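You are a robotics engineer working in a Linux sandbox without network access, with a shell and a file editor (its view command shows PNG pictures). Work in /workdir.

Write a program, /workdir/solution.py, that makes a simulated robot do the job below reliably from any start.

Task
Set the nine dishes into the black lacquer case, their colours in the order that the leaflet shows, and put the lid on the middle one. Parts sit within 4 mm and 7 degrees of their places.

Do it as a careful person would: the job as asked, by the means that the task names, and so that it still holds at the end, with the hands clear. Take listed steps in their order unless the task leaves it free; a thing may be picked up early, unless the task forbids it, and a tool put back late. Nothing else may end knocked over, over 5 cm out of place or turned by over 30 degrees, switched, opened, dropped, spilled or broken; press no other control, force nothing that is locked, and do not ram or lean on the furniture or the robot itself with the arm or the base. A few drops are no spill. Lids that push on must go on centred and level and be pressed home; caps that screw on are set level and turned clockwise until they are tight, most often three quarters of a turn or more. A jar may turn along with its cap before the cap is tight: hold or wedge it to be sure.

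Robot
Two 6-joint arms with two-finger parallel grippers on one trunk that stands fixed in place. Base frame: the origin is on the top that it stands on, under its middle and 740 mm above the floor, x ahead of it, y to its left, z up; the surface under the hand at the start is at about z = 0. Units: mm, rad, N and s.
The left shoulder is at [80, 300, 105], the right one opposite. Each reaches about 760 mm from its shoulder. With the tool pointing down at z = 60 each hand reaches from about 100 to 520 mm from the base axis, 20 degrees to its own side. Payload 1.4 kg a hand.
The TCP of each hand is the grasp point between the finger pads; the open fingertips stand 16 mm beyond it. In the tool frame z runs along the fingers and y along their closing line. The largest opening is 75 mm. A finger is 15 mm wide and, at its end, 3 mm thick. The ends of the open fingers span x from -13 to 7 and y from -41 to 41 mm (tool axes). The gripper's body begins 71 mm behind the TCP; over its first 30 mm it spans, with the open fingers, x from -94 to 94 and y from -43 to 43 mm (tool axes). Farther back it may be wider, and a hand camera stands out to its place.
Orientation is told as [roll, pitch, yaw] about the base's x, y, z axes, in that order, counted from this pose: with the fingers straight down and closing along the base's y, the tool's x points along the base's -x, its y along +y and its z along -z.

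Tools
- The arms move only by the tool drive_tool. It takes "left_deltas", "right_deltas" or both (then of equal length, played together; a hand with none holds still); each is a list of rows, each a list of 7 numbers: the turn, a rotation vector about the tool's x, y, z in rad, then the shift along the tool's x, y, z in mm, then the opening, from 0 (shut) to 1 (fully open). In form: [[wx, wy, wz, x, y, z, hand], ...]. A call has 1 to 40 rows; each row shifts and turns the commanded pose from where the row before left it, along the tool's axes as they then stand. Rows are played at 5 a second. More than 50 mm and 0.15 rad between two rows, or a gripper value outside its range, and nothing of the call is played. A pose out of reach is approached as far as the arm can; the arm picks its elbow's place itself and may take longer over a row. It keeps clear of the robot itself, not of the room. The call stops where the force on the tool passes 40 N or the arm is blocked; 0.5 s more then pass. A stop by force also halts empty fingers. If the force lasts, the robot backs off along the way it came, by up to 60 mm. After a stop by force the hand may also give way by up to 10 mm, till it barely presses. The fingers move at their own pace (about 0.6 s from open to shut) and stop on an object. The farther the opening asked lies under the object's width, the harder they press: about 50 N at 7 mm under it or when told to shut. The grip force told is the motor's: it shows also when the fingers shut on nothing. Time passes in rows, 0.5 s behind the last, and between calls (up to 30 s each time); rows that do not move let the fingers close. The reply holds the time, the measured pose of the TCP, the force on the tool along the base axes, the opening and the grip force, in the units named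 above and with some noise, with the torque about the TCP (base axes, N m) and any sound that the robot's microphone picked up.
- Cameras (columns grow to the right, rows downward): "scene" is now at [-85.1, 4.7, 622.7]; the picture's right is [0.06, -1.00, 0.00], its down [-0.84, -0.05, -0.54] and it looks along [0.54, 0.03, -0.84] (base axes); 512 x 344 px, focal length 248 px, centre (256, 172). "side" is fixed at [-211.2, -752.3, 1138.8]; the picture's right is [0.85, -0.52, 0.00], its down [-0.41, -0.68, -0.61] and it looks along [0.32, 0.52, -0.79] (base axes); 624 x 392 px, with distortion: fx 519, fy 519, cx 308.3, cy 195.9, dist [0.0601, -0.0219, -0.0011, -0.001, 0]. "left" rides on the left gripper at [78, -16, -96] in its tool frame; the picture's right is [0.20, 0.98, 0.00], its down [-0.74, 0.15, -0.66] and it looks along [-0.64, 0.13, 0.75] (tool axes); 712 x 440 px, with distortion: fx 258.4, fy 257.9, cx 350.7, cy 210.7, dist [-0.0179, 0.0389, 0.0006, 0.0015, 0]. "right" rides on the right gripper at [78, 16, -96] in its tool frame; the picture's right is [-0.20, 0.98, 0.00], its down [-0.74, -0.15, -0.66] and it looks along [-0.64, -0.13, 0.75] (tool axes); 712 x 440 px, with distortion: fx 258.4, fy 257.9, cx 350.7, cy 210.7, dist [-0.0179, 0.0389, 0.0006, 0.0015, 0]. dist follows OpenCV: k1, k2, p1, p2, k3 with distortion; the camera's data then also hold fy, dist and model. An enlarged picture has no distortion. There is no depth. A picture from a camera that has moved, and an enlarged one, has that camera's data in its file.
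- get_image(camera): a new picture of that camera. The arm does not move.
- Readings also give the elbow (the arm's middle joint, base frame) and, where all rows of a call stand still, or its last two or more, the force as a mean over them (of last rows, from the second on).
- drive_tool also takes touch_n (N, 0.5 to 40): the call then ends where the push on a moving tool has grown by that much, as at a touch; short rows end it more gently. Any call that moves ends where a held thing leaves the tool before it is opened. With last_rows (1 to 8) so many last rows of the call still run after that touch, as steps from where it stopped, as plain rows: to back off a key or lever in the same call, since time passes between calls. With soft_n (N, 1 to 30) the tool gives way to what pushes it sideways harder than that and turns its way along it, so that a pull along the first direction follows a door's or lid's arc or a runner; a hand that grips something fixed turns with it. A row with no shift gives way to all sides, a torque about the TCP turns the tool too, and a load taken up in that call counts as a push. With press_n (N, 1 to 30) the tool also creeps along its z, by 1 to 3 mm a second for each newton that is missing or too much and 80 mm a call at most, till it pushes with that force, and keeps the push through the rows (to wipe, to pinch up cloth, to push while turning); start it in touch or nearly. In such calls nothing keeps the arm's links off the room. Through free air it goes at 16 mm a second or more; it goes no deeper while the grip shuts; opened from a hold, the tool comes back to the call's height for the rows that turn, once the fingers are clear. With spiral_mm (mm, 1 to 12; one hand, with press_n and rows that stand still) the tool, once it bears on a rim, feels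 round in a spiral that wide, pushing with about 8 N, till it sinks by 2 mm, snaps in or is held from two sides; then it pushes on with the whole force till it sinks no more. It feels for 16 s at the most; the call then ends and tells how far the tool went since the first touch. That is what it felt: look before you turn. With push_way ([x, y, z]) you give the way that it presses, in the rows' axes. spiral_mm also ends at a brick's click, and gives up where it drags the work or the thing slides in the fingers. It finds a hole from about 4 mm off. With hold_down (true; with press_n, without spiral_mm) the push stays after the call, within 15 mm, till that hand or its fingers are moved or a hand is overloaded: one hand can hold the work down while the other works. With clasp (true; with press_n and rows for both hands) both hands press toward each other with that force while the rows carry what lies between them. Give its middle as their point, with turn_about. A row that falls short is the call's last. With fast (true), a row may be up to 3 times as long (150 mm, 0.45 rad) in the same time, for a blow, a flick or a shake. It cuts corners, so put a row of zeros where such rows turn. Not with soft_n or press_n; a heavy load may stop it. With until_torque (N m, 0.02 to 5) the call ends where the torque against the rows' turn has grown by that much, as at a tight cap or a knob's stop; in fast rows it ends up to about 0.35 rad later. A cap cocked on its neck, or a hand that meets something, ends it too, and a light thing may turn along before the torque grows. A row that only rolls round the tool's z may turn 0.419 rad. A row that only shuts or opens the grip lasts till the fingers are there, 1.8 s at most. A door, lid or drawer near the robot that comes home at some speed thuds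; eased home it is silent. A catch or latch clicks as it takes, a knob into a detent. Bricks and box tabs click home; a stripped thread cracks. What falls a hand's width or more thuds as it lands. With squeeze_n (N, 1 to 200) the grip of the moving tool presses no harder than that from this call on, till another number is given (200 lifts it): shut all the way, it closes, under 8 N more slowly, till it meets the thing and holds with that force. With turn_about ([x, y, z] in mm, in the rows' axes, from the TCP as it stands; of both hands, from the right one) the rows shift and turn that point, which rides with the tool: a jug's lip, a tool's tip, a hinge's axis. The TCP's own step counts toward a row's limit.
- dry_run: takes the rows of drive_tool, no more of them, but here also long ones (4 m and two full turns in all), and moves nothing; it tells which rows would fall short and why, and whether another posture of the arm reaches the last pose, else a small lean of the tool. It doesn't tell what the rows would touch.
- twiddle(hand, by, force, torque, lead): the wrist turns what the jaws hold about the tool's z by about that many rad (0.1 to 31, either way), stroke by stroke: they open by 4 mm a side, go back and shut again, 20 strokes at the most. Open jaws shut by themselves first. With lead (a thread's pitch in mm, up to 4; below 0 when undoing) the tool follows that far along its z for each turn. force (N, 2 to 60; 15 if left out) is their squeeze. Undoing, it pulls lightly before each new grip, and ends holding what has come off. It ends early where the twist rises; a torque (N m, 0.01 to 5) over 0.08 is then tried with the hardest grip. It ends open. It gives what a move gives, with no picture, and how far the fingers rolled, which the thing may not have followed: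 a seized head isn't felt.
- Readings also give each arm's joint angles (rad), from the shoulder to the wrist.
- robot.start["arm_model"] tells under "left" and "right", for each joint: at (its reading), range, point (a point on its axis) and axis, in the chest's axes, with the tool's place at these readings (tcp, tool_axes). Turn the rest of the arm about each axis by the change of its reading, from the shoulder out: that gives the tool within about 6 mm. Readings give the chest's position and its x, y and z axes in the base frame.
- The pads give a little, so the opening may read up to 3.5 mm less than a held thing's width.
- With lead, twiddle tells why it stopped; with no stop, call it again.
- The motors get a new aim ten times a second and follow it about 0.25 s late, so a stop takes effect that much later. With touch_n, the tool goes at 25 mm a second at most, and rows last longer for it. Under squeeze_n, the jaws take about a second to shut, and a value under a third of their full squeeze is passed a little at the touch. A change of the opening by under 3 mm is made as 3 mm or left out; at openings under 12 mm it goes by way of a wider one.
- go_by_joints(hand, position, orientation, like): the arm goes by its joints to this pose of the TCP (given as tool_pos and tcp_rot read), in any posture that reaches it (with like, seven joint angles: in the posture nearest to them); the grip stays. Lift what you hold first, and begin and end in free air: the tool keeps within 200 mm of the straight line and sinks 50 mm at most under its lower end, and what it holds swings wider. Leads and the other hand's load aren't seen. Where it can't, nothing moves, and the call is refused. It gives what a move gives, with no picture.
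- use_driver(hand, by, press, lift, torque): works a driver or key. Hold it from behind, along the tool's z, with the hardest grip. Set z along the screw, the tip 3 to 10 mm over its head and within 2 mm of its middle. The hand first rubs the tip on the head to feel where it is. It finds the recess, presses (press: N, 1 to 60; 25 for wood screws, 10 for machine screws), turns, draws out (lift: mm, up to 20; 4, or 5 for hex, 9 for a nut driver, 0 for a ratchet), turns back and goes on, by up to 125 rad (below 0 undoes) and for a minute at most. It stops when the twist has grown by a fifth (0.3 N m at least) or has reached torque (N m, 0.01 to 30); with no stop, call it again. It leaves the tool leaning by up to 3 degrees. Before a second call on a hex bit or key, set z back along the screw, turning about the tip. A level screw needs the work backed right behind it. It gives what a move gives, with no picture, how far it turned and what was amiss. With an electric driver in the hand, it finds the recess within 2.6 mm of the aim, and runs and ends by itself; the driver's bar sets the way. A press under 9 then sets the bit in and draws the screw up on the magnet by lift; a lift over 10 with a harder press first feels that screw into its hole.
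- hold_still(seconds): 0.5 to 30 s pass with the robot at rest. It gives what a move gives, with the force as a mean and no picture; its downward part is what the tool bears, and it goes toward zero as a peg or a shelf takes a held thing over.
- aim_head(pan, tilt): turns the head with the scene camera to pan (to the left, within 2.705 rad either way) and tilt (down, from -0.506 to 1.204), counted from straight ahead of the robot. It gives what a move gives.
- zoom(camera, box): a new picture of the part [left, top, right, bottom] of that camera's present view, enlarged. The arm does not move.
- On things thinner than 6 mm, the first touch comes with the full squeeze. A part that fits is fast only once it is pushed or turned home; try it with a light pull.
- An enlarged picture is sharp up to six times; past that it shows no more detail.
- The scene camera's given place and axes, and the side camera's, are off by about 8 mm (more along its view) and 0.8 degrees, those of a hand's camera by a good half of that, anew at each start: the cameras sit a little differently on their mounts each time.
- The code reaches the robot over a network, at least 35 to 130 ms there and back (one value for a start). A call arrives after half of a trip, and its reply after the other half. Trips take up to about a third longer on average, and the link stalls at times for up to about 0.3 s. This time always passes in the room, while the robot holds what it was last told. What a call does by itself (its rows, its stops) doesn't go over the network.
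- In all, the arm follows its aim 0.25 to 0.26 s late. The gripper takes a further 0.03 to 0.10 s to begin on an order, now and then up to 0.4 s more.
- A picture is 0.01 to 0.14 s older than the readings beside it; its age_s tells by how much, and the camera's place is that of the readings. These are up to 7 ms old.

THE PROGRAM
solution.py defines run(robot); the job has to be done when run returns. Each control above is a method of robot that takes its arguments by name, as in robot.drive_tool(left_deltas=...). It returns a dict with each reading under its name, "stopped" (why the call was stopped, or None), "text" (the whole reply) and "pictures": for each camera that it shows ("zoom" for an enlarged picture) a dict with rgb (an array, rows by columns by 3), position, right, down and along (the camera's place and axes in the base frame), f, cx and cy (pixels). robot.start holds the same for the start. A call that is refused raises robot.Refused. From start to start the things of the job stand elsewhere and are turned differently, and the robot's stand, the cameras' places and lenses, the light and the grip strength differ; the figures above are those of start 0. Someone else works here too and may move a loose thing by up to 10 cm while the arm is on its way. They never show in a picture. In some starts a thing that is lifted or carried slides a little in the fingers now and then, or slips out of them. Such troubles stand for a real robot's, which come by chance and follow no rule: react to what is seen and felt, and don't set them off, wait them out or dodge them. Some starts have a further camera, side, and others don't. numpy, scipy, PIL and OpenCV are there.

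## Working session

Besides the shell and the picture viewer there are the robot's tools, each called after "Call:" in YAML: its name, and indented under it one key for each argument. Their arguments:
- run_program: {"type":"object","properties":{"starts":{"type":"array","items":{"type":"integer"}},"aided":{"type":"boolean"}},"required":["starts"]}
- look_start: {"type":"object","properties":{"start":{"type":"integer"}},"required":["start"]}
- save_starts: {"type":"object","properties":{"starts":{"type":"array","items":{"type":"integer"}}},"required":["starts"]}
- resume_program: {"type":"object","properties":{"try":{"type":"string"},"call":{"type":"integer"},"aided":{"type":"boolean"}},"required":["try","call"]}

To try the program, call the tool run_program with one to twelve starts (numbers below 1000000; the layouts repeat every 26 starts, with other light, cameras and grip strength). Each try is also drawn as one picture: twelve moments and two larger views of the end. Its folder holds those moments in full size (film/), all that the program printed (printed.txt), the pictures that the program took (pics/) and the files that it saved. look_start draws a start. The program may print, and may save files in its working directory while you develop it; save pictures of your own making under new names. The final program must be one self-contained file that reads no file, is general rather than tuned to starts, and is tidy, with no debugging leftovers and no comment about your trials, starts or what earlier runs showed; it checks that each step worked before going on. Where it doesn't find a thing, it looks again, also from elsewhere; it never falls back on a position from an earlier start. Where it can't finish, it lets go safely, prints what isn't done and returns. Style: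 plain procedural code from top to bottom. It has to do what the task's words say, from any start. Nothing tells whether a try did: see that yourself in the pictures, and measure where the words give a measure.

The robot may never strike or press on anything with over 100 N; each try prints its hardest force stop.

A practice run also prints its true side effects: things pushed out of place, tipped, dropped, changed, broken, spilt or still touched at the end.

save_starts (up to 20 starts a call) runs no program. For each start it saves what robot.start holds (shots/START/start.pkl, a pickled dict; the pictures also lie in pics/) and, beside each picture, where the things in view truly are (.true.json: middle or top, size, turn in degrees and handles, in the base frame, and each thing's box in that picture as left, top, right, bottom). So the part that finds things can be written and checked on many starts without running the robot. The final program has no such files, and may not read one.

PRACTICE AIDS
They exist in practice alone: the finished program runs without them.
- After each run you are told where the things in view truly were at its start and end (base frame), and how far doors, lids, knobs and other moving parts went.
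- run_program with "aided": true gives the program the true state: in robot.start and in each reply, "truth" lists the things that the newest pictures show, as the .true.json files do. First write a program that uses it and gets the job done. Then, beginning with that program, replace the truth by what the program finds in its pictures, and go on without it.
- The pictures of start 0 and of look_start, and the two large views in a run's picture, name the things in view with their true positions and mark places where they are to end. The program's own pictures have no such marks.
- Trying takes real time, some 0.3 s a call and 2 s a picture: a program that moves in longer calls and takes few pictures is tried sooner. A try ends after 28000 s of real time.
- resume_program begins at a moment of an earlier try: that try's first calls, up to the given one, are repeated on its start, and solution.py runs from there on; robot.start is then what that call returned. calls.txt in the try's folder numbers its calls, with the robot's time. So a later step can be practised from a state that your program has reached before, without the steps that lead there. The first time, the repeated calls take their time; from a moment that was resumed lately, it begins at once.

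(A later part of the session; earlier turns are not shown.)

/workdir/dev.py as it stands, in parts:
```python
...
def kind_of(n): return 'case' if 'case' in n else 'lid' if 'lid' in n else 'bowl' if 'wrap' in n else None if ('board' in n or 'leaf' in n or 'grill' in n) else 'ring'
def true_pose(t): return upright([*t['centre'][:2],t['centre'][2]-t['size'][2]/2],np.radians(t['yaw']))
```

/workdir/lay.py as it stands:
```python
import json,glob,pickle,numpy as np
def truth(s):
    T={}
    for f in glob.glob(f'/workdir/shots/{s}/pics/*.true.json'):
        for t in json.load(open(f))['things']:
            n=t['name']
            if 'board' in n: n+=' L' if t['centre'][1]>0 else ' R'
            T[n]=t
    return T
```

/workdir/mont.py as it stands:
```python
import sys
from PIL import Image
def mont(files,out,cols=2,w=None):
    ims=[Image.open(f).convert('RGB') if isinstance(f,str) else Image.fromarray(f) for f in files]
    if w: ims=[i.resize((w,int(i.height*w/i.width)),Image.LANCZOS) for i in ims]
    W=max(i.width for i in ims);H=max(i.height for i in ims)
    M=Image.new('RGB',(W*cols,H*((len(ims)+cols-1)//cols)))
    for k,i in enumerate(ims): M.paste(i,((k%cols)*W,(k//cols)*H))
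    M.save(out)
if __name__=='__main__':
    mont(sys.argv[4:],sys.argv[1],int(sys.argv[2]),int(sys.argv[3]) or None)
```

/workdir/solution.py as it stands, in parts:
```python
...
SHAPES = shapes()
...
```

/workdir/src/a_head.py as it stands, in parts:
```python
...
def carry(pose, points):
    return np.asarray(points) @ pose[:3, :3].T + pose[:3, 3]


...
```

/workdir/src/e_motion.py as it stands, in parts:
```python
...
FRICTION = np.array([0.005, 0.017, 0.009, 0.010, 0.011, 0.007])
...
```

View /workdir/start0/pics/000_scene.png

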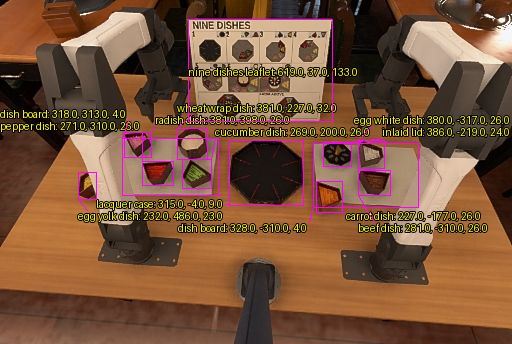

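View /workdir/runs/009_start0/film.png

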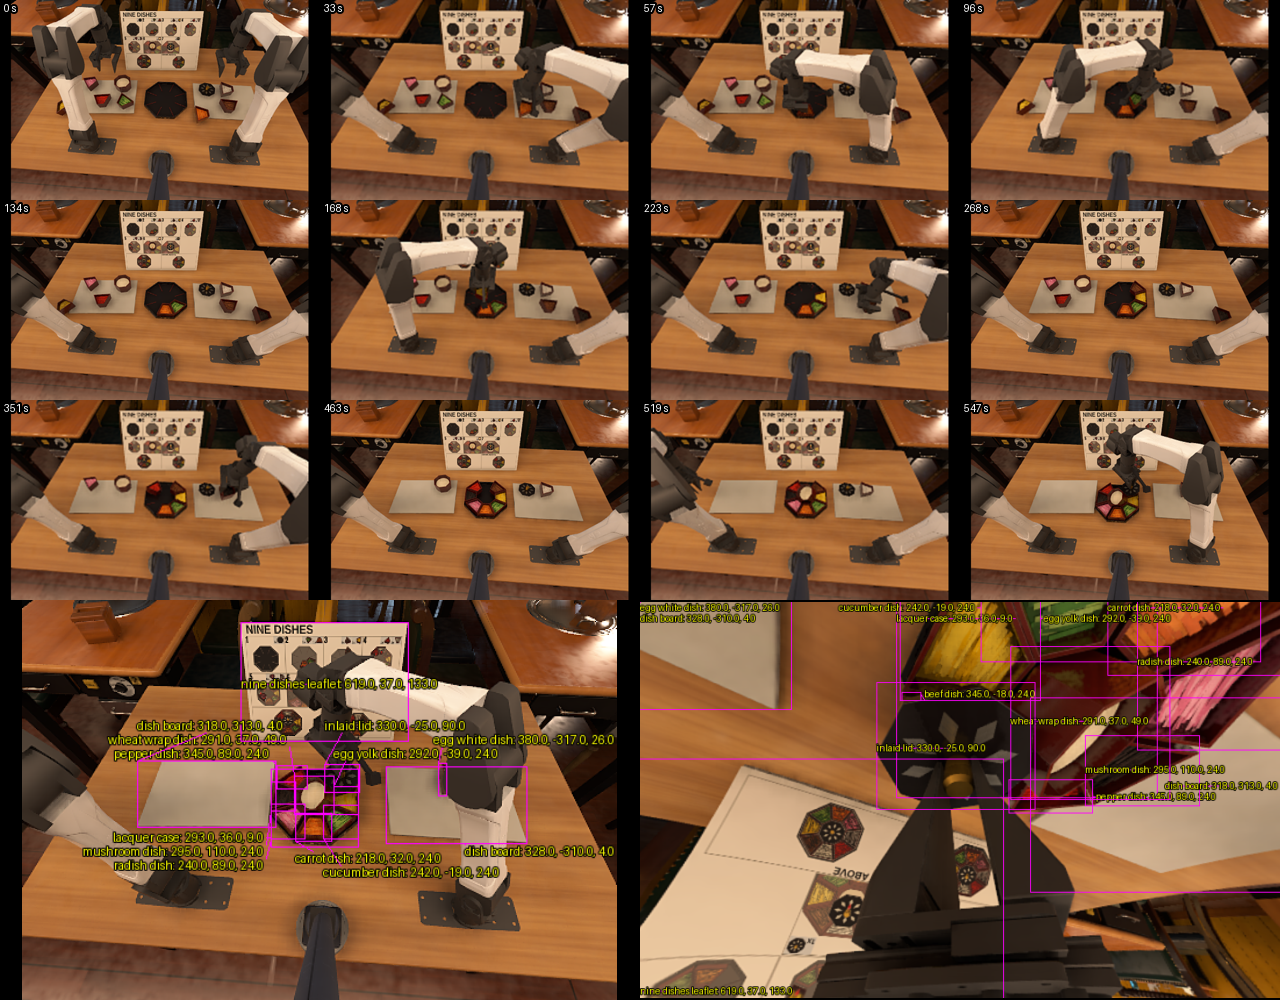

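```bash
cd /workdir; cat runs/009_start0/printed.txt | head -120; ls runs; ls runs/003_start0/pics runs/004_*/pics | head -60; cat shots/0/pics/000_scene.true.json | head -80
```

```text
carrot dish right 0 0.22
 opening 56.2 grip off [-0.2  0.3 -0.4] [-0.5 -0.1  0. ]
stage carrot 43 [ 0.8  0.6 42.3] [-0.6 -0.8  0.8] 1.8
stage carrot 43 [ 0.4 -1.2 40. ] [-0.8 -0.8  0.2] 1.5
stage carrot 43 [-1.3 -1.1 41.5] [ 0.   0.1 -0.1] 1.8
stage carrot 43 [-1.3 -0.9 43.2] [0.1 0.1 0.1] 1.6
stage carrot 43 [ 0.7 -0.8 43.4] [ 0.1 -0.   0. ] 1.1
stage carrot 19 [ 1.  -0.3 17.3] [ 0.1 -0.1 -0. ] 1.1
stage carrot 6 [-0.6  0.1  4.6] [ 0.6  0.  -0.1] 0.7
stage carrot -3 [ 0.5 -0.1 -0.3] [-0.4  0.3 -0.2] 0.7
left carrot 0 [ 0.7  0.  -0.2] [-0.2  0.8 -0.1] 1.2
cucumber dish left 0.15 0.28
 opening 56.4 grip off [-0.  -0.3  1.3] [-0.3  0.   0.1]
stage cucumb 43 [ 0.4  0.2 40.1] [ 0.5  0.2 -0.1] 0.6
stage cucumb 19 [-0.5 -1.7 16.3] [ 0.6  1.  -0.9] 2.8
stage cucumb 19 [-2.8 -0.2 12.7] [ 1.2  2.4 -0.5] 3.1
stage cucumb 19 [ 0.4  0.4 16.3] [-0.7 -0.9 -0. ] 0.8
stage cucumb 6 [-0.   0.8  5.4] [-0.2 -0.1  0.5] 1.3
stage cucumb 6 [-0.1  1.1  5. ] [0.  0.3 0.3] 1.3
stage cucumb 6 [0.5 0.3 5. ] [ 0.1 -0.1 -0.5] 0.8
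stage cucumb 6 [-0.4 -0.2  7.2] [ 0.1 -0.2 -0.1] 0.6
stage cucumb -3 [-3.2 -0.   0.3] [ 0.8 -1.8 -0.3] 4.6
left cucumb 0 [-2.7  0.1  1.9] [ 1.1 -3.3  1. ] 5.3
egg yolk dish left 0.3 0.25
 opening 56.4 grip off [-0.1 -0.4 -0.1] [ 0.3 -0.3 -0.2]
stage egg yo 43 [-2.7  0.7 38.1] [ 1.3  1.3 -0.1] 2.9
stage egg yo 43 [-1.2  1.9 38.1] [ 0.8  0.6 -0.1] 2.3
stage egg yo 43 [-1.5  2.1 37.5] [ 0.7  0.8 -0. ] 2.7
stage egg yo 43 [ 1.  -1.4 42.9] [-0.3  0.4  0.1] 1.9
stage egg yo 43 [ 0.3  0.9 44.6] [-0.4  0.1  0.1] 1.4
stage egg yo 19 [ 0.6  0.1 18.5] [0.  0.1 0.2] 0.8
stage egg yo 6 [0.4 0.4 4.5] [0.7 0.9 0.2] 1.1
stage egg yo 6 [0.3 0.4 5.4] [0.2 0.1 0.1] 0.6
stage egg yo -3 [-1.6  0.3 -0.1] [-0.2 -4.   0.4] 4.4
left egg yo 0 [-1.4  0.6  0.9] [ 0.6 -4.5  0.4] 4.5
beef dish right 0.15 0.28
 opening 56.4 grip off [-0.9  0.3  1. ] [ 0.1  0.3 -0. ]
stage beef d 43 [-1.3  1.  43.2] [-0.3  0.2 -0.6] 2.2
stage beef d 43 [ 2.8 -0.5 43.9] [-0.3 -0.2 -0.4] 3.1
stage beef d 43 [-0.1 -0.6 39.9] [-0.2  0.2  0.1] 0.7
stage beef d 19 [-1.5  0.6 21.3] [0.  0.2 0.1] 1.7
stage beef d 19 [-0.6  0.5 20.7] [-0.   0.2  0.2] 0.9
stage beef d 6 [-0.5  0.5  5.2] [0.1 0.1 0.2] 0.9
stage beef d 6 [0.7 0.2 5. ] [ 0.4 -1.3  0.4] 1.1
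stage beef d 6 [0.1 0.2 5.8] [-0.2  0.6 -0.6] 0.9
stage beef d 6 [-0.8  0.3  2.7] [-0.1  0.6 -0.2] 1.0
stage beef d 6 [-0.9  1.1  3.7] [ 0.2 -0.5  0.5] 1.8
stage beef d -3 [0.2 0.5 1.3] [ 0.3 -0.6  0.1] 0.6
left beef d 0 [-0.3  0.6  1. ] [-0.4 -0.5 -0.3] 1.2
egg white dish no plan
pepper dish left 0.15 0.31
 opening 56.2 grip off [ 1.2 -2.1 -0.4] [-0.9  1.  -0.6]
stage pepper 43 [ 1.1  2.3 43.5] [-0.4  0.4 -0.1] 2.9
stage pepper 43 [ 0.2  2.5 40.7] [-1.2 -1.1  1. ] 4.0
stage pepper 43 [ 1.6  1.2 37.3] [-0.3 -0.8  0.2] 2.2
stage pepper 43 [-0.3  0.7 42.4] [-0.2  0.1 -0.1] 0.9
stage pepper 19 [-2.1  1.3 20.4] [-0.2  0.6 -1.2] 3.5
stage pepper 19 [ 3.8  0.2 15.3] [ 0.8 -1.7  0.4] 4.0
stage pepper 19 [ 2.3 -1.2 16. ] [ 0.2 -0.9  0.9] 3.4
stage pepper 19 [ 0.3 -1.5 18.9] [-0.3 -0.1 -0.2] 1.6
stage pepper 19 [-0.1 -0.  18.4] [ 0.6  0.2 -0.3] 0.6
stage pepper 6 [0.1 0.3 7.1] [ 0.3  0.  -0.2] 0.4
stage pepper -3 [-0.7  0.2  3.2] [-1.  -1.2 -0.5] 2.1
left pepper 0 [-0.2 -2.2 -2.8] [-0.5 -4.8 -2.4] 5.8
mushroom dish right 0.3 0.25
 opening 56.4 grip off [0.2 0.2 0.7] [-0.3 -0.4 -0.1]
stage mushro 43 [ 1.6 -0.  41.4] [0.6 0.7 0.1] 2.1
stage mushro 43 [ 2.2  2.4 40.6] [ 0.6 -1.  -2.1] 4.4
stage mushro 43 [ 1.7  2.5 37.2] [ 1.  -0.9 -0.4] 3.3
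stage mushro 43 [-0.2  1.  40.1] [ 0.6 -0.2 -0.2] 1.2
stage mushro 19 [-0.4  1.5 20.2] [ 1.5 -0.3 -0.2] 1.7
stage mushro 19 [-3.   3.6 12.9] [ 2.5 -0.3 -0.2] 4.9
stage mushro 19 [-2.5  1.6 16.6] [0.5 0.3 0.4] 3.2
stage mushro 19 [ 0.1  2.5 19. ] [-0.1  0.2  0.1] 2.6
stage mushro 19 [-0.3 -0.5 23.1] [-0.4  0.5  0.2] 0.7
stage mushro 6 [0.8 0.4 4.6] [ 1.3  0.  -0.2] 1.0
stage mushro 6 [2.5 0.2 4.7] [0.7 0.  0.1] 2.6
stage mushro 6 [ 1.4 -0.2  5.1] [0.2 0.5 0.1] 1.9
stage mushro 6 [-0.4  0.1  6.1] [-1.4 -0.  -0.3] 1.3
stage mushro 6 [-1.8  0.2  4.8] [-0.5 -0.4  0.1] 2.2
stage mushro -3 [-3.  -0.7  4.2] [-0.7  1.   0.2] 3.2
left mushro 0 [-1.7  2.   0.9] [-1.5  2.1  1.7] 4.3
radish dish left 0 0.27
 opening 56.4 grip off [-1.4 -0.2 -0.7] [ 0.1 -0.3 -0. ]
stage radish 43 [ 1.6 -1.4 44. ] [ 0.7  0.1 -0.6] 2.7
stage radish 43 [ 0.9 -1.2 42.1] [-0.  -0.2 -0.1] 1.5
stage radish 43 [ 0.2 -0.7 42.1] [ 0.1  0.  -0.1] 0.8
stage radish 19 [-1.  -0.8 18.2] [-0.  -0.   0.1] 1.4
stage radish 19 [-1.2 -1.  17. ] [ 0.1 -0.1 -0.1] 1.7
stage radish 19 [-0.3  0.8 19. ] [ 0.1 -0.3 -0.1] 1.0
stage radish 6 [0.7 2.9 7.8] [ 0.9  0.1 -0.3] 3.1
stage radish 6 [1.4 1.5 6.7] [ 0.6  0.7 -0.5] 2.5
stage radish 6 [1.3 2.1 7.7] [ 1.4  0.6 -0.8] 2.9
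stage radish 6 [1.5 2.4 8.3] [ 1.6  0.4 -0.7] 3.2
stage radish 6 [0.8 2.1 8.3] [ 1.1  0.1 -0.5] 2.6
stage radish -3 [0.8 5.  7.7] [ 1.8 -0.2 -1.2] 5.8
left radish 0 [3.6 7.  4.7] [4.3 0.3 0.4] 8.3
wheat wrap dish left 0 0.22
 opening 2.6 grip off [1.3 0.5 1.4] [ 2.8 -0.3  1. ]
stage wheat  43 [-1.8 -0.9 40.8] [ 0.7  0.7 -0.5] 2.4
stage wheat  43 [-1.7  0.2 40.8] [0.3 0.5 0.1] 1.7
stage wheat  43 [-1.1  0.1 41.9] [0.3 0.2 0.2] 1.3
stage wheat  43 [ 0.9  1.4 44.8] [-1.1  1.1 -0.2] 3.1
stage wheat  43 [-2.5 -1.3 39.2] [-0.8  1.6  0.3] 3.0
stage wheat  28 [ 0.6  0.1 33.2] [ 0.6 -0.5 -0.2] 0.8
stage wheat  -3 [ 8.2  4.9 27.9] [ 4.  -5.2  1.5] 10.9
stage wheat  -3 [ 9.1  5.  30.5] [ 4.5 -5.1 -0.3] 10.7
stage wheat  -3 [ 9.8  3.2 34.1] [ 3.5 -3.3 -0.4] 10.6
stage wheat  -3 [ 8.4  4.8 32. ] [ 4.7 -5.2 -0.8] 10.3
stage wheat  -3 [10.   4.6 34.1] [ 3.2 -3.3 -1.2] 11.9
inlaid lid right 0.15 0.31
 opening 16.1 grip off [-0.3  0.2  0.1] [-0.1 -0.3 -0.1]
SEAT FAILED
[ 3.000e-03  4.000e-03  1.000e-03  3.300e-02  3.000e-02 -5.200e-02
  7.984e+00 -3.325e+00 -5.100e-02] [[-0.005, -0.018, -0.015, -0.022, -0.016, -0.005], [0.003, 0.012, 0.014, 0.006, 0.004, 0.004]]
[ 2.000e-03  2.000e-03 -6.000e-03 -1.200e-02  1.000e-02 -6.700e-02
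 -5.108e+00  3.257e+00  3.020e-01] [[-0.004, -0.015, -0.013, -0.01, -0.009, -0.0], [0.009, 0.016, 0.002, 0.008, 0.01, 0.006]]
003_start0
004_start1
004_start10
004_start11
004_start16
004_start21
004_start27
005_start0
006_start0
006_start5
007_start18
007_start2
007_start6
007_start8
008_start0
008_start6
008_start9
009_start0
009_start9
runs/003_start0/pics:
000_left.json
000_left.png
000_right.json
000_right.png
000_scene.json
000_scene.png
000_side.json
000_side.png
001_zoom.json
001_zoom.png
002_zoom.json
002_zoom.png
003_zoom.json
003_zoom.png
004_zoom.json
004_zoom.png
005_zoom.json
005_zoom.png
006_zoom.json
006_zoom.png
007_zoom.json
007_zoom.png
008_zoom.json
008_zoom.png
009_zoom.json
009_zoom.png
010_zoom.json
010_zoom.png
011_zoom.json
011_zoom.png
012_zoom.json
012_zoom.png

runs/004_start1/pics:
000_left.json
000_left.png
000_right.json
000_right.png
000_scene.json
000_scene.png
000_side.json
000_side.png
001_zoom.json
001_zoom.png

runs/004_start10/pics:
000_left.json
000_left.png
000_right.json
000_right.png
000_scene.json
000_scene.png
000_side.json
000_side.png
001_zoom.json
001_zoom.png

runs/004_start11/pics:
000_left.json
{"time_s": 0.0, "things": [{"name": "lacquer case", "centre": [315.0, -4.0, 9.0], "size": [215.0, 215.0, 18.0], "yaw": -89.0, "tilt": 0, "foot_top_z": [0.0, 18.0], "box": [229, 140, 303, 205]}, {"name": "carrot dish", "centre": [227.0, -177.0, 26.0], "size": [82.0, 58.0, 36.0], "yaw": -175.0, "tilt": 0, "foot_top_z": [8.0, 44.0], "box": [316, 181, 342, 212]}, {"name": "cucumber dish", "centre": [269.0, 200.0, 26.0], "size": [82.0, 58.0, 36.0], "yaw": 56.0, "tilt": 0, "foot_top_z": [8.0, 44.0], "box": [182, 159, 211, 188]}, {"name": "egg yolk dish", "centre": [232.0, 486.0, 23.0], "size": [82.0, 58.0, 36.0], "yaw": -45.0, "tilt": 10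, "foot_top_z": [-4.0, 50.0], "box": [78, 172, 96, 199]}, {"name": "beef dish", "centre": [281.0, -310.0, 26.0], "size": [82.0, 58.0, 36.0], "yaw": 86.0, "tilt": 0, "foot_top_z": [8.0, 44.0], "box": [358, 170, 390, 195]}, {"name": "egg white dish", "centre": [380.0, -317.0, 26.0], "size": [82.0, 58.0, 36.0], "yaw": 177.0, "tilt": 0, "foot_top_z": [8.0, 44.0], "box": [358, 140, 384, 168]}, {"name": "pepper dish", "centre": [271.0, 310.0, 26.0], "size": [82.0, 58.0, 36.0], "yaw": 99.0, "tilt": 0, "foot_top_z": [8.0, 44.0], "box": [142, 161, 173, 185]}, {"name": "mushroom dish", "centre": [240.0, -456.0, 26.0], "size": [82.0, 58.0, 36.0], "yaw": 180.0, "tilt": 0, "foot_top_z": [8.0, 44.0]}, {"name": "radish dish", "centre": [381.0, 398.0, 26.0], "size": [82.0, 58.0, 36.0], "yaw": -142.0, "tilt": 0, "foot_top_z": [8.0, 44.0], "box": [124, 132, 151, 157]}, {"name": "wheat wrap dish", "centre": [381.0, 227.0, 32.0], "size": [84.0, 84.0, 48.0], "yaw": -76.0, "tilt": 0, "foot_top_z": [8.0, 56.0], "box": [177, 128, 207, 159]}, {"name": "inlaid lid", "centre": [386.0, -219.0, 24.0], "size": [84.0, 84.0, 32.0], "yaw": -102.0, "tilt": 0, "foot_top_z": [8.0, 40.0], "box": [323, 142, 351, 166]}, {"name": "dish board", "centre": [328.0, -310.0, 4.0], "size": [320.0, 210.0, 8.0], "yaw": -90.0, "tilt": 0, "foot_top_z": [0.0, 8.0], "box": [313, 143, 418, 207]}, {"name": "dish board", "centre": [318.0, 313.0, 4.0], "size": [320.0, 210.0, 8.0], "yaw": -86.0, "tilt": 0, "foot_top_z": [0.0, 8.0], "box": [122, 138, 218, 195]}, {"name": "nine dishes leaflet", "centre": [619.0, 37.0, 133.0], "size": [420.0, 193.0, 265.0], "yaw": -86.0, "tilt": 0, "foot_top_z": [0.0, 265.0], "box": [188, 19, 332, 121]}]}
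```

```bash
cd /workdir; python3 mont.py m1.png 2 980 runs/003_start0/pics/00{1,2,3,4}_zoom.png; python3 -c "
import json
for i in range(1,13): print(i,json.load(open(f'runs/003_start0/pics/{i:03d}_zoom.json')))" | cut -c1-300
```

```text
1 {'position': [-85.1, 4.7, 622.7], 'right': [0.0621, -0.9981, 0.0], 'down': [-0.8422, -0.0524, -0.5367], 'along': [0.5356, 0.0333, -0.8438], 'f': 742.0, 'cx': 244.0, 'cy': 484.6, 'age_s': 0.116}
2 {'position': [-85.1, 4.7, 622.7], 'right': [0.0621, -0.9981, 0.0], 'down': [-0.8422, -0.0524, -0.5367], 'along': [0.5356, 0.0333, -0.8438], 'f': 1494.1, 'cx': 397.6, 'cy': 915.9, 'age_s': 0.129}
3 {'position': [-85.1, 4.7, 622.7], 'right': [0.0621, -0.9981, 0.0], 'down': [-0.8422, -0.0524, -0.5367], 'along': [0.5356, 0.0333, -0.8438], 'f': 1494.1, 'cx': 36.1, 'cy': 915.9, 'age_s': 0.119}
4 {'position': [-85.1, 4.7, 622.7], 'right': [0.0621, -0.9981, 0.0], 'down': [-0.8422, -0.0524, -0.5367], 'along': [0.5356, 0.0333, -0.8438], 'f': 1422.1, 'cx': 390.7, 'cy': 630.7, 'age_s': 0.132}
5 {'position': [-85.1, 4.7, 622.7], 'right': [0.0621, -0.9981, 0.0], 'down': [-0.8422, -0.0524, -0.5367], 'along': [0.5356, 0.0333, -0.8438], 'f': 1422.1, 'cx': 46.7, 'cy': 630.7, 'age_s': 0.121}
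6 {'position': [-85.1, 4.7, 622.7], 'right': [0.0621, -0.9981, 0.0], 'down': [-0.8422, -0.0524, -0.5367], 'along': [0.5356, 0.0333, -0.8438], 'f': 1137.7, 'cx': 203.3, 'cy': 169.7, 'age_s': 0.134}
7 {'position': [-85.1, 4.7, 622.7], 'right': [0.0621, -0.9981, 0.0], 'down': [-0.8422, -0.0524, -0.5367], 'along': [0.5356, 0.0333, -0.8438], 'f': 1137.7, 'cx': 650.5, 'cy': 215.6, 'age_s': 0.124}
8 {'position': [-85.1, 4.7, 622.7], 'right': [0.0621, -0.9981, 0.0], 'down': [-0.8422, -0.0524, -0.5367], 'along': [0.5356, 0.0333, -0.8438], 'f': 1066.6, 'cx': -212.7, 'cy': 159.1, 'age_s': 0.104}
9 {'position': [322.1, -278.3, 219.4], 'right': [0.2104, 0.9776, 0.0044], 'down': [0.7522, -0.1648, 0.6381], 'along': [0.6245, -0.1309, -0.7699], 'f': 615.0, 'cx': 240.5, 'cy': 507.7, 'age_s': 0.108}
10 {'position': [322.1, -278.3, 219.4], 'right': [0.2104, 0.9776, 0.0044], 'down': [0.7522, -0.1648, 0.6381], 'along': [0.6245, -0.1309, -0.7699], 'f': 881.4, 'cx': -485.4, 'cy': 138.9, 'age_s': 0.131}
11 {'position': [321.5, 279.1, 212.9], 'right': [-0.2057, 0.9786, -0.0089], 'down': [0.7406, 0.1616, 0.6522], 'along': [0.6397, 0.1276, -0.758], 'f': 636.6, 'cx': 604.1, 'cy': 518.2, 'age_s': 0.108}
12 {'position': [321.5, 279.1, 212.9], 'right': [-0.2057, 0.9786, -0.0089], 'down': [0.7406, 0.1616, 0.6522], 'along': [0.6397, 0.1276, -0.758], 'f': 813.3, 'cx': -137.4, 'cy': 538.1, 'age_s': 0.108}
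```

View /workdir/m1.png

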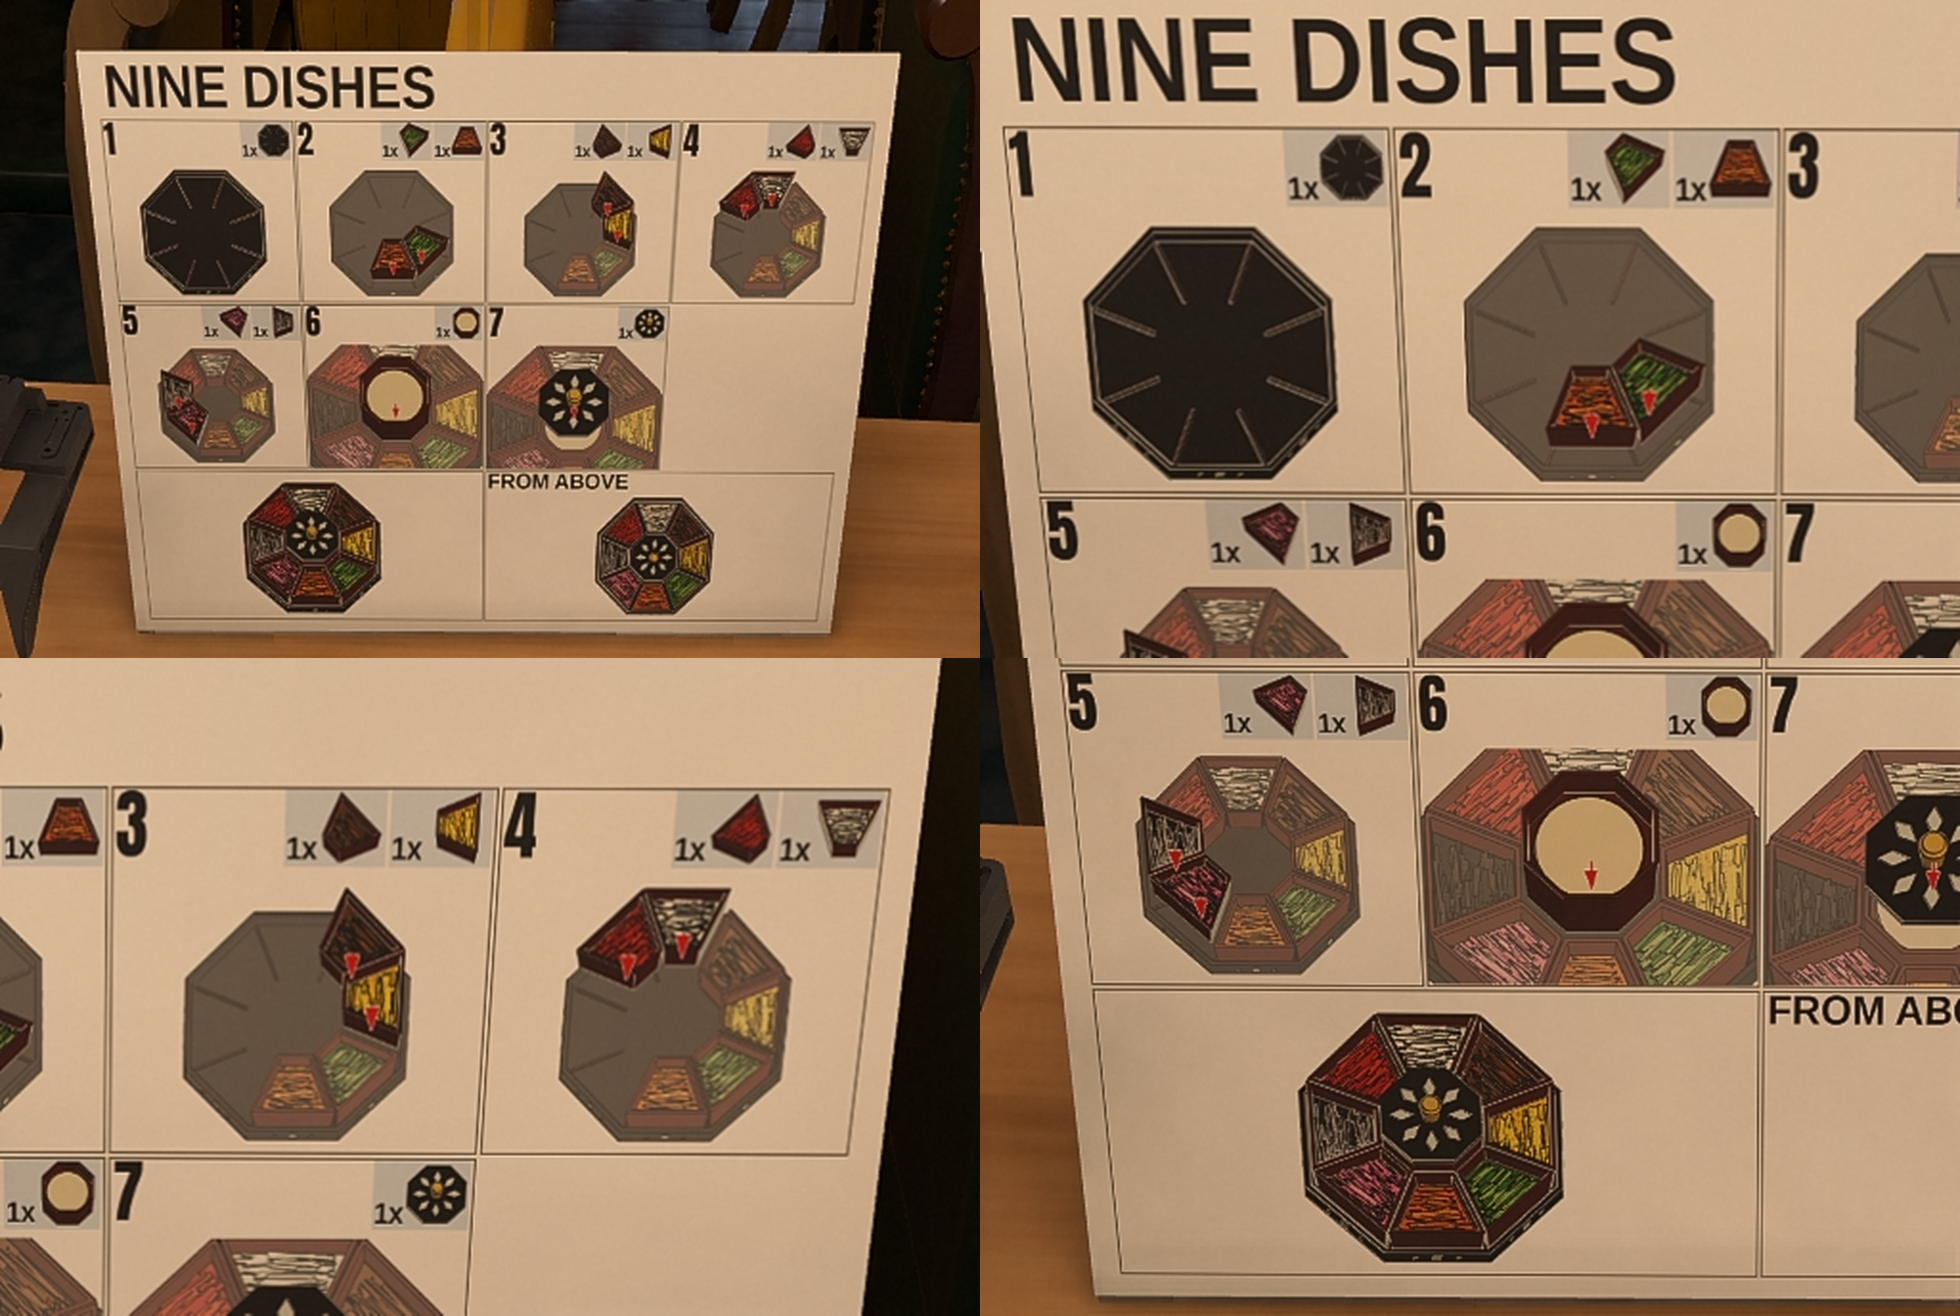

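```bash
cd /workdir; cat > t10.py <<'E'
from dev import *
L=pickle.load(open('runs/009_start0/log.pkl','rb'))
M=[m for m in L['moves'] if m['free'] and m['ok']]
np.set_printoptions(linewidth=200,suppress=True,precision=1)
for side in('left','right'):
  for j in range(6):
    rows=[]
    for m in M:
        if m['side']!=side: continue
        p=np.r_[[m['q0']],m['path']][:,j];d=p[-1]-p[max(0,len(p)-5)]
        tot=m['q'][j]-m['q0'][j]
        rows.append((d,tot,m['aim'][j]-m['q'][j],m['path'][-1][j]-m['q'][j],m['held'],*m['q']))
    r=np.array(rows,float);out=[]
    for name,sel in(('big-',(r[:,0]<-.012)),('small-',(r[:,0]<-.002)&(r[:,0]>-.012)),('still',abs(r[:,0])<.002),('small+',(r[:,0]>.002)&(r[:,0]<.012)),('big+',r[:,0]>.012)):
        out.append(f"{name} n{sel.sum():2d} lag {1e3*r[sel,2].mean():5.1f}±{1e3*r[sel,2].std():3.1f} err {1e3*np.sqrt((r[sel,3]**2).mean()):3.1f}")
    print(side[0],j,' | '.join(out))
E
python3 t10.py 2>/dev/null
cat > t11.py <<'E'
from dev import *
from lay import truth
def outline(n,t):
    k=kind_of(n);h=SHAPES[k]['hull'];return carry(true_pose(t),h[:len(h)//2])[:,:2].astype(np.float32)
seen=set()
for s in range(26):
    T=truth(s);seen|=set(T);P={n:t for n,t in T.items() if kind_of(n) and ('dish' in n or 'lid' in n or 'case' in n)}
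    g=[]
    for n,t in P.items():
        if kind_of(n)!='ring':continue
        pts=carry(true_pose(t),np.array([[x,y,0] for x in(-12,0,12) for y in(-29,29)]))
        g.append(min(-cv2.pointPolygonTest(outline(m,u),(float(p[0]),float(p[1])),True) for m,u in P.items() if m!=n for p in pts))
    print(s,len(P),np.sort(g)[:3].round(),end=' ; ')
print(seen)
E
python3 t11.py
```

```text
l 0 big- n11 lag  -4.2±1.9 err 2.5 | small- n23 lag  -5.2±1.8 err 1.8 | still n22 lag  -0.3±3.6 err 2.5 | small+ n17 lag   5.9±2.0 err 2.0 | big+ n 9 lag   5.0±2.5 err 3.4
l 1 big- n13 lag -19.8±7.0 err 7.7 | small- n17 lag -18.7±5.8 err 6.2 | still n 7 lag  -6.6±15.3 err 3.5 | small+ n16 lag  10.4±3.9 err 4.0 | big+ n29 lag  12.4±4.0 err 4.4
l 2 big- n28 lag -14.5±5.7 err 6.6 | small- n12 lag -15.4±4.6 err 4.2 | still n 5 lag   2.4±5.5 err 7.2 | small+ n 6 lag   6.2±8.1 err 7.5 | big+ n31 lag   8.4±4.8 err 4.6
l 3 big- n29 lag -13.3±6.1 err 4.6 | small- n 7 lag -10.3±6.3 err 5.0 | still n 2 lag -13.1±6.1 err 3.5 | small+ n25 lag   8.1±3.7 err 3.9 | big+ n19 lag  11.0±4.1 err 4.1
l 4 big- n10 lag -15.1±2.4 err 4.0 | small- n25 lag -12.8±4.3 err 3.9 | still n32 lag  -0.6±8.3 err 3.7 | small+ n15 lag   8.9±3.7 err 3.6 | big+ n 0 lag   nan±nan err nan
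l 5 big- n11 lag  -7.8±3.1 err 3.7 | small- n13 lag  -6.6±3.0 err 3.1 | still n31 lag   1.1±3.7 err 3.4 | small+ n18 lag   5.1±2.1 err 2.3 | big+ n 9 lag   3.8±4.5 err 4.9
r 0 big- n 5 lag  -3.0±2.3 err 2.9 | small- n14 lag  -4.5±1.5 err 1.8 | still n22 lag  -0.1±4.1 err 2.1 | small+ n12 lag   5.0±2.6 err 3.2 | big+ n 7 lag  11.0±8.9 err 10.4
r 1 big- n12 lag -16.7±5.8 err 6.4 | small- n11 lag -15.8±4.1 err 5.1 | still n 4 lag -10.1±12.5 err 2.5 | small+ n12 lag  12.3±3.2 err 2.6 | big+ n21 lag  13.0±5.2 err 5.6
r 2 big- n20 lag -14.5±5.3 err 5.7 | small- n 6 lag -13.0±4.4 err 5.3 | still n 3 lag   0.6±4.4 err 7.6 | small+ n 7 lag   0.3±7.7 err 9.0 | big+ n24 lag   6.1±3.9 err 4.7
r 3 big- n24 lag -11.8±3.8 err 4.3 | small- n 5 lag  -5.3±4.3 err 7.7 | still n 6 lag  -1.8±7.1 err 4.2 | small+ n11 lag   5.7±7.1 err 8.7 | big+ n14 lag  10.0±3.8 err 4.3
r 4 big- n 4 lag  -7.9±2.9 err 2.4 | small- n18 lag -10.9±13.6 err 14.4 | still n23 lag   1.6±7.9 err 4.0 | small+ n13 lag  10.5±2.5 err 3.2 | big+ n 2 lag  11.8±2.0 err 4.1
r 5 big- n 6 lag  -3.8±4.6 err 4.4 | small- n15 lag  -5.9±2.4 err 2.5 | still n22 lag   1.4±4.7 err 3.2 | small+ n13 lag   6.0±3.3 err 3.9 | big+ n 4 lag   8.1±1.5 err 2.6
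0 11 [25. 33. 45.] ; 1 11 [28. 35. 42.] ; 2 11 [35. 50. 56.] ; 3 11 [35. 45. 58.] ; 4 11 [28. 42. 42.] ; 5 11 [38. 52. 54.] ; 6 11 [30. 35. 41.] ; 7 11 [36. 51. 54.] ; 8 11 [42. 47. 55.] ; 9 11 [27. 43. 51.] ; 10 11 [36. 42. 46.] ; 11 11 [33. 37. 41.] ; 12 11 [25. 41. 45.] ; 13 11 [37. 45. 51.] ; 14 11 [52. 53. 59.] ; 15 11 [35. 48. 49.] ; 16 11 [20. 23. 35.] ; 17 11 [32. 33. 46.] ; 18 11 [33. 42. 46.] ; 19 11 [28. 51. 54.] ; 20 11 [49. 60. 61.] ; 21 11 [27. 35. 35.] ; 22 11 [37. 49. 50.] ; 23 11 [23. 45. 49.] ; 24 11 [36. 42. 42.] ; 25 11 [42. 46. 50.] ; {'dish board R', 'egg white dish', 'egg yolk dish', 'mushroom dish', 'pepper dish', 'wheat wrap dish', 'inlaid lid', 'dish board L', 'grill burner', 'nine dishes leaflet', 'carrot dish', 'radish dish', 'beef dish', 'cucumber dish', 'lacquer case'}
```

```bash
cd /workdir; cat > t10.py <<'E'
from dev import *
L=pickle.load(open('runs/009_start0/log.pkl','rb'))
np.set_printoptions(linewidth=200,suppress=True,precision=1)
def sim(own,other,clip):
  E=[]
  for side in('left','right'):
    lead=np.array([-FRICTION,FRICTION])
    for m in L['moves']:
        if m['side']!=side or not m['free']: continue
        last=m['q0'];way=np.zeros(6,int);moved=np.zeros(6,bool)
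        for j in m['path']:
            mv=abs(j-last)>.0015;way=np.where(mv,j>last,way);last=np.where(mv,j,last);moved|=mv
        lag=m['aim']-m['q'];e=(lag-lead[way,np.arange(6)])*moved
        really=abs(m['q']-m['q0'])>.002
        if np.abs(m['path'][-1]-m['q0']).max()<.25 and m['held']: E.append(np.where(moved&really,e,np.nan))
        e=np.clip(e,-clip,clip)
        lead[way,np.arange(6)]+=own*e;lead[1-way,np.arange(6)]+=other*e
  return 1e3*np.nanmean(np.abs(E),0)
for a in [(0,0,.008),(.2,0,.008),(.4,0,.008),(.4,.2,.008),(.6,0,.008),(.6,.3,.008),(.6,.3,.015),(.8,.4,.015),(.4,.3,.015),(.4,-.2,.01)]: print(a,sim(*a))
from lay import truth
for s in range(26):
    T=truth(s)
    if 'grill burner' in T: print(s,T['grill burner']['centre'],T['grill burner']['size'],end=';')
E
python3 t10.py 2>/dev/null
```

```text
(0, 0, 0.008) [1.5 5.6 6.5 4.  3.5 2.2]
(0.2, 0, 0.008) [1.7 4.5 4.5 3.5 2.7 1.9]
(0.4, 0, 0.008) [1.7 4.3 4.4 3.5 2.7 1.9]
(0.4, 0.2, 0.008) [1.7 4.3 4.5 3.4 2.5 2. ]
(0.6, 0, 0.008) [1.7 4.2 4.5 3.7 2.7 2. ]
(0.6, 0.3, 0.008) [1.7 4.4 4.6 3.5 2.4 2.1]
(0.6, 0.3, 0.015) [1.7 4.2 4.8 3.6 2.4 2.1]
(0.8, 0.4, 0.015) [1.8 4.3 5.  3.8 2.6 2.2]
(0.4, 0.3, 0.015) [1.7 4.1 4.6 3.4 2.4 2.1]
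(0.4, -0.2, 0.01) [1.6 4.4 4.6 3.7 2.7 1.9]
11 [647.0, -190.0, -123.0] [200.0, 120.0, 114.0];
```

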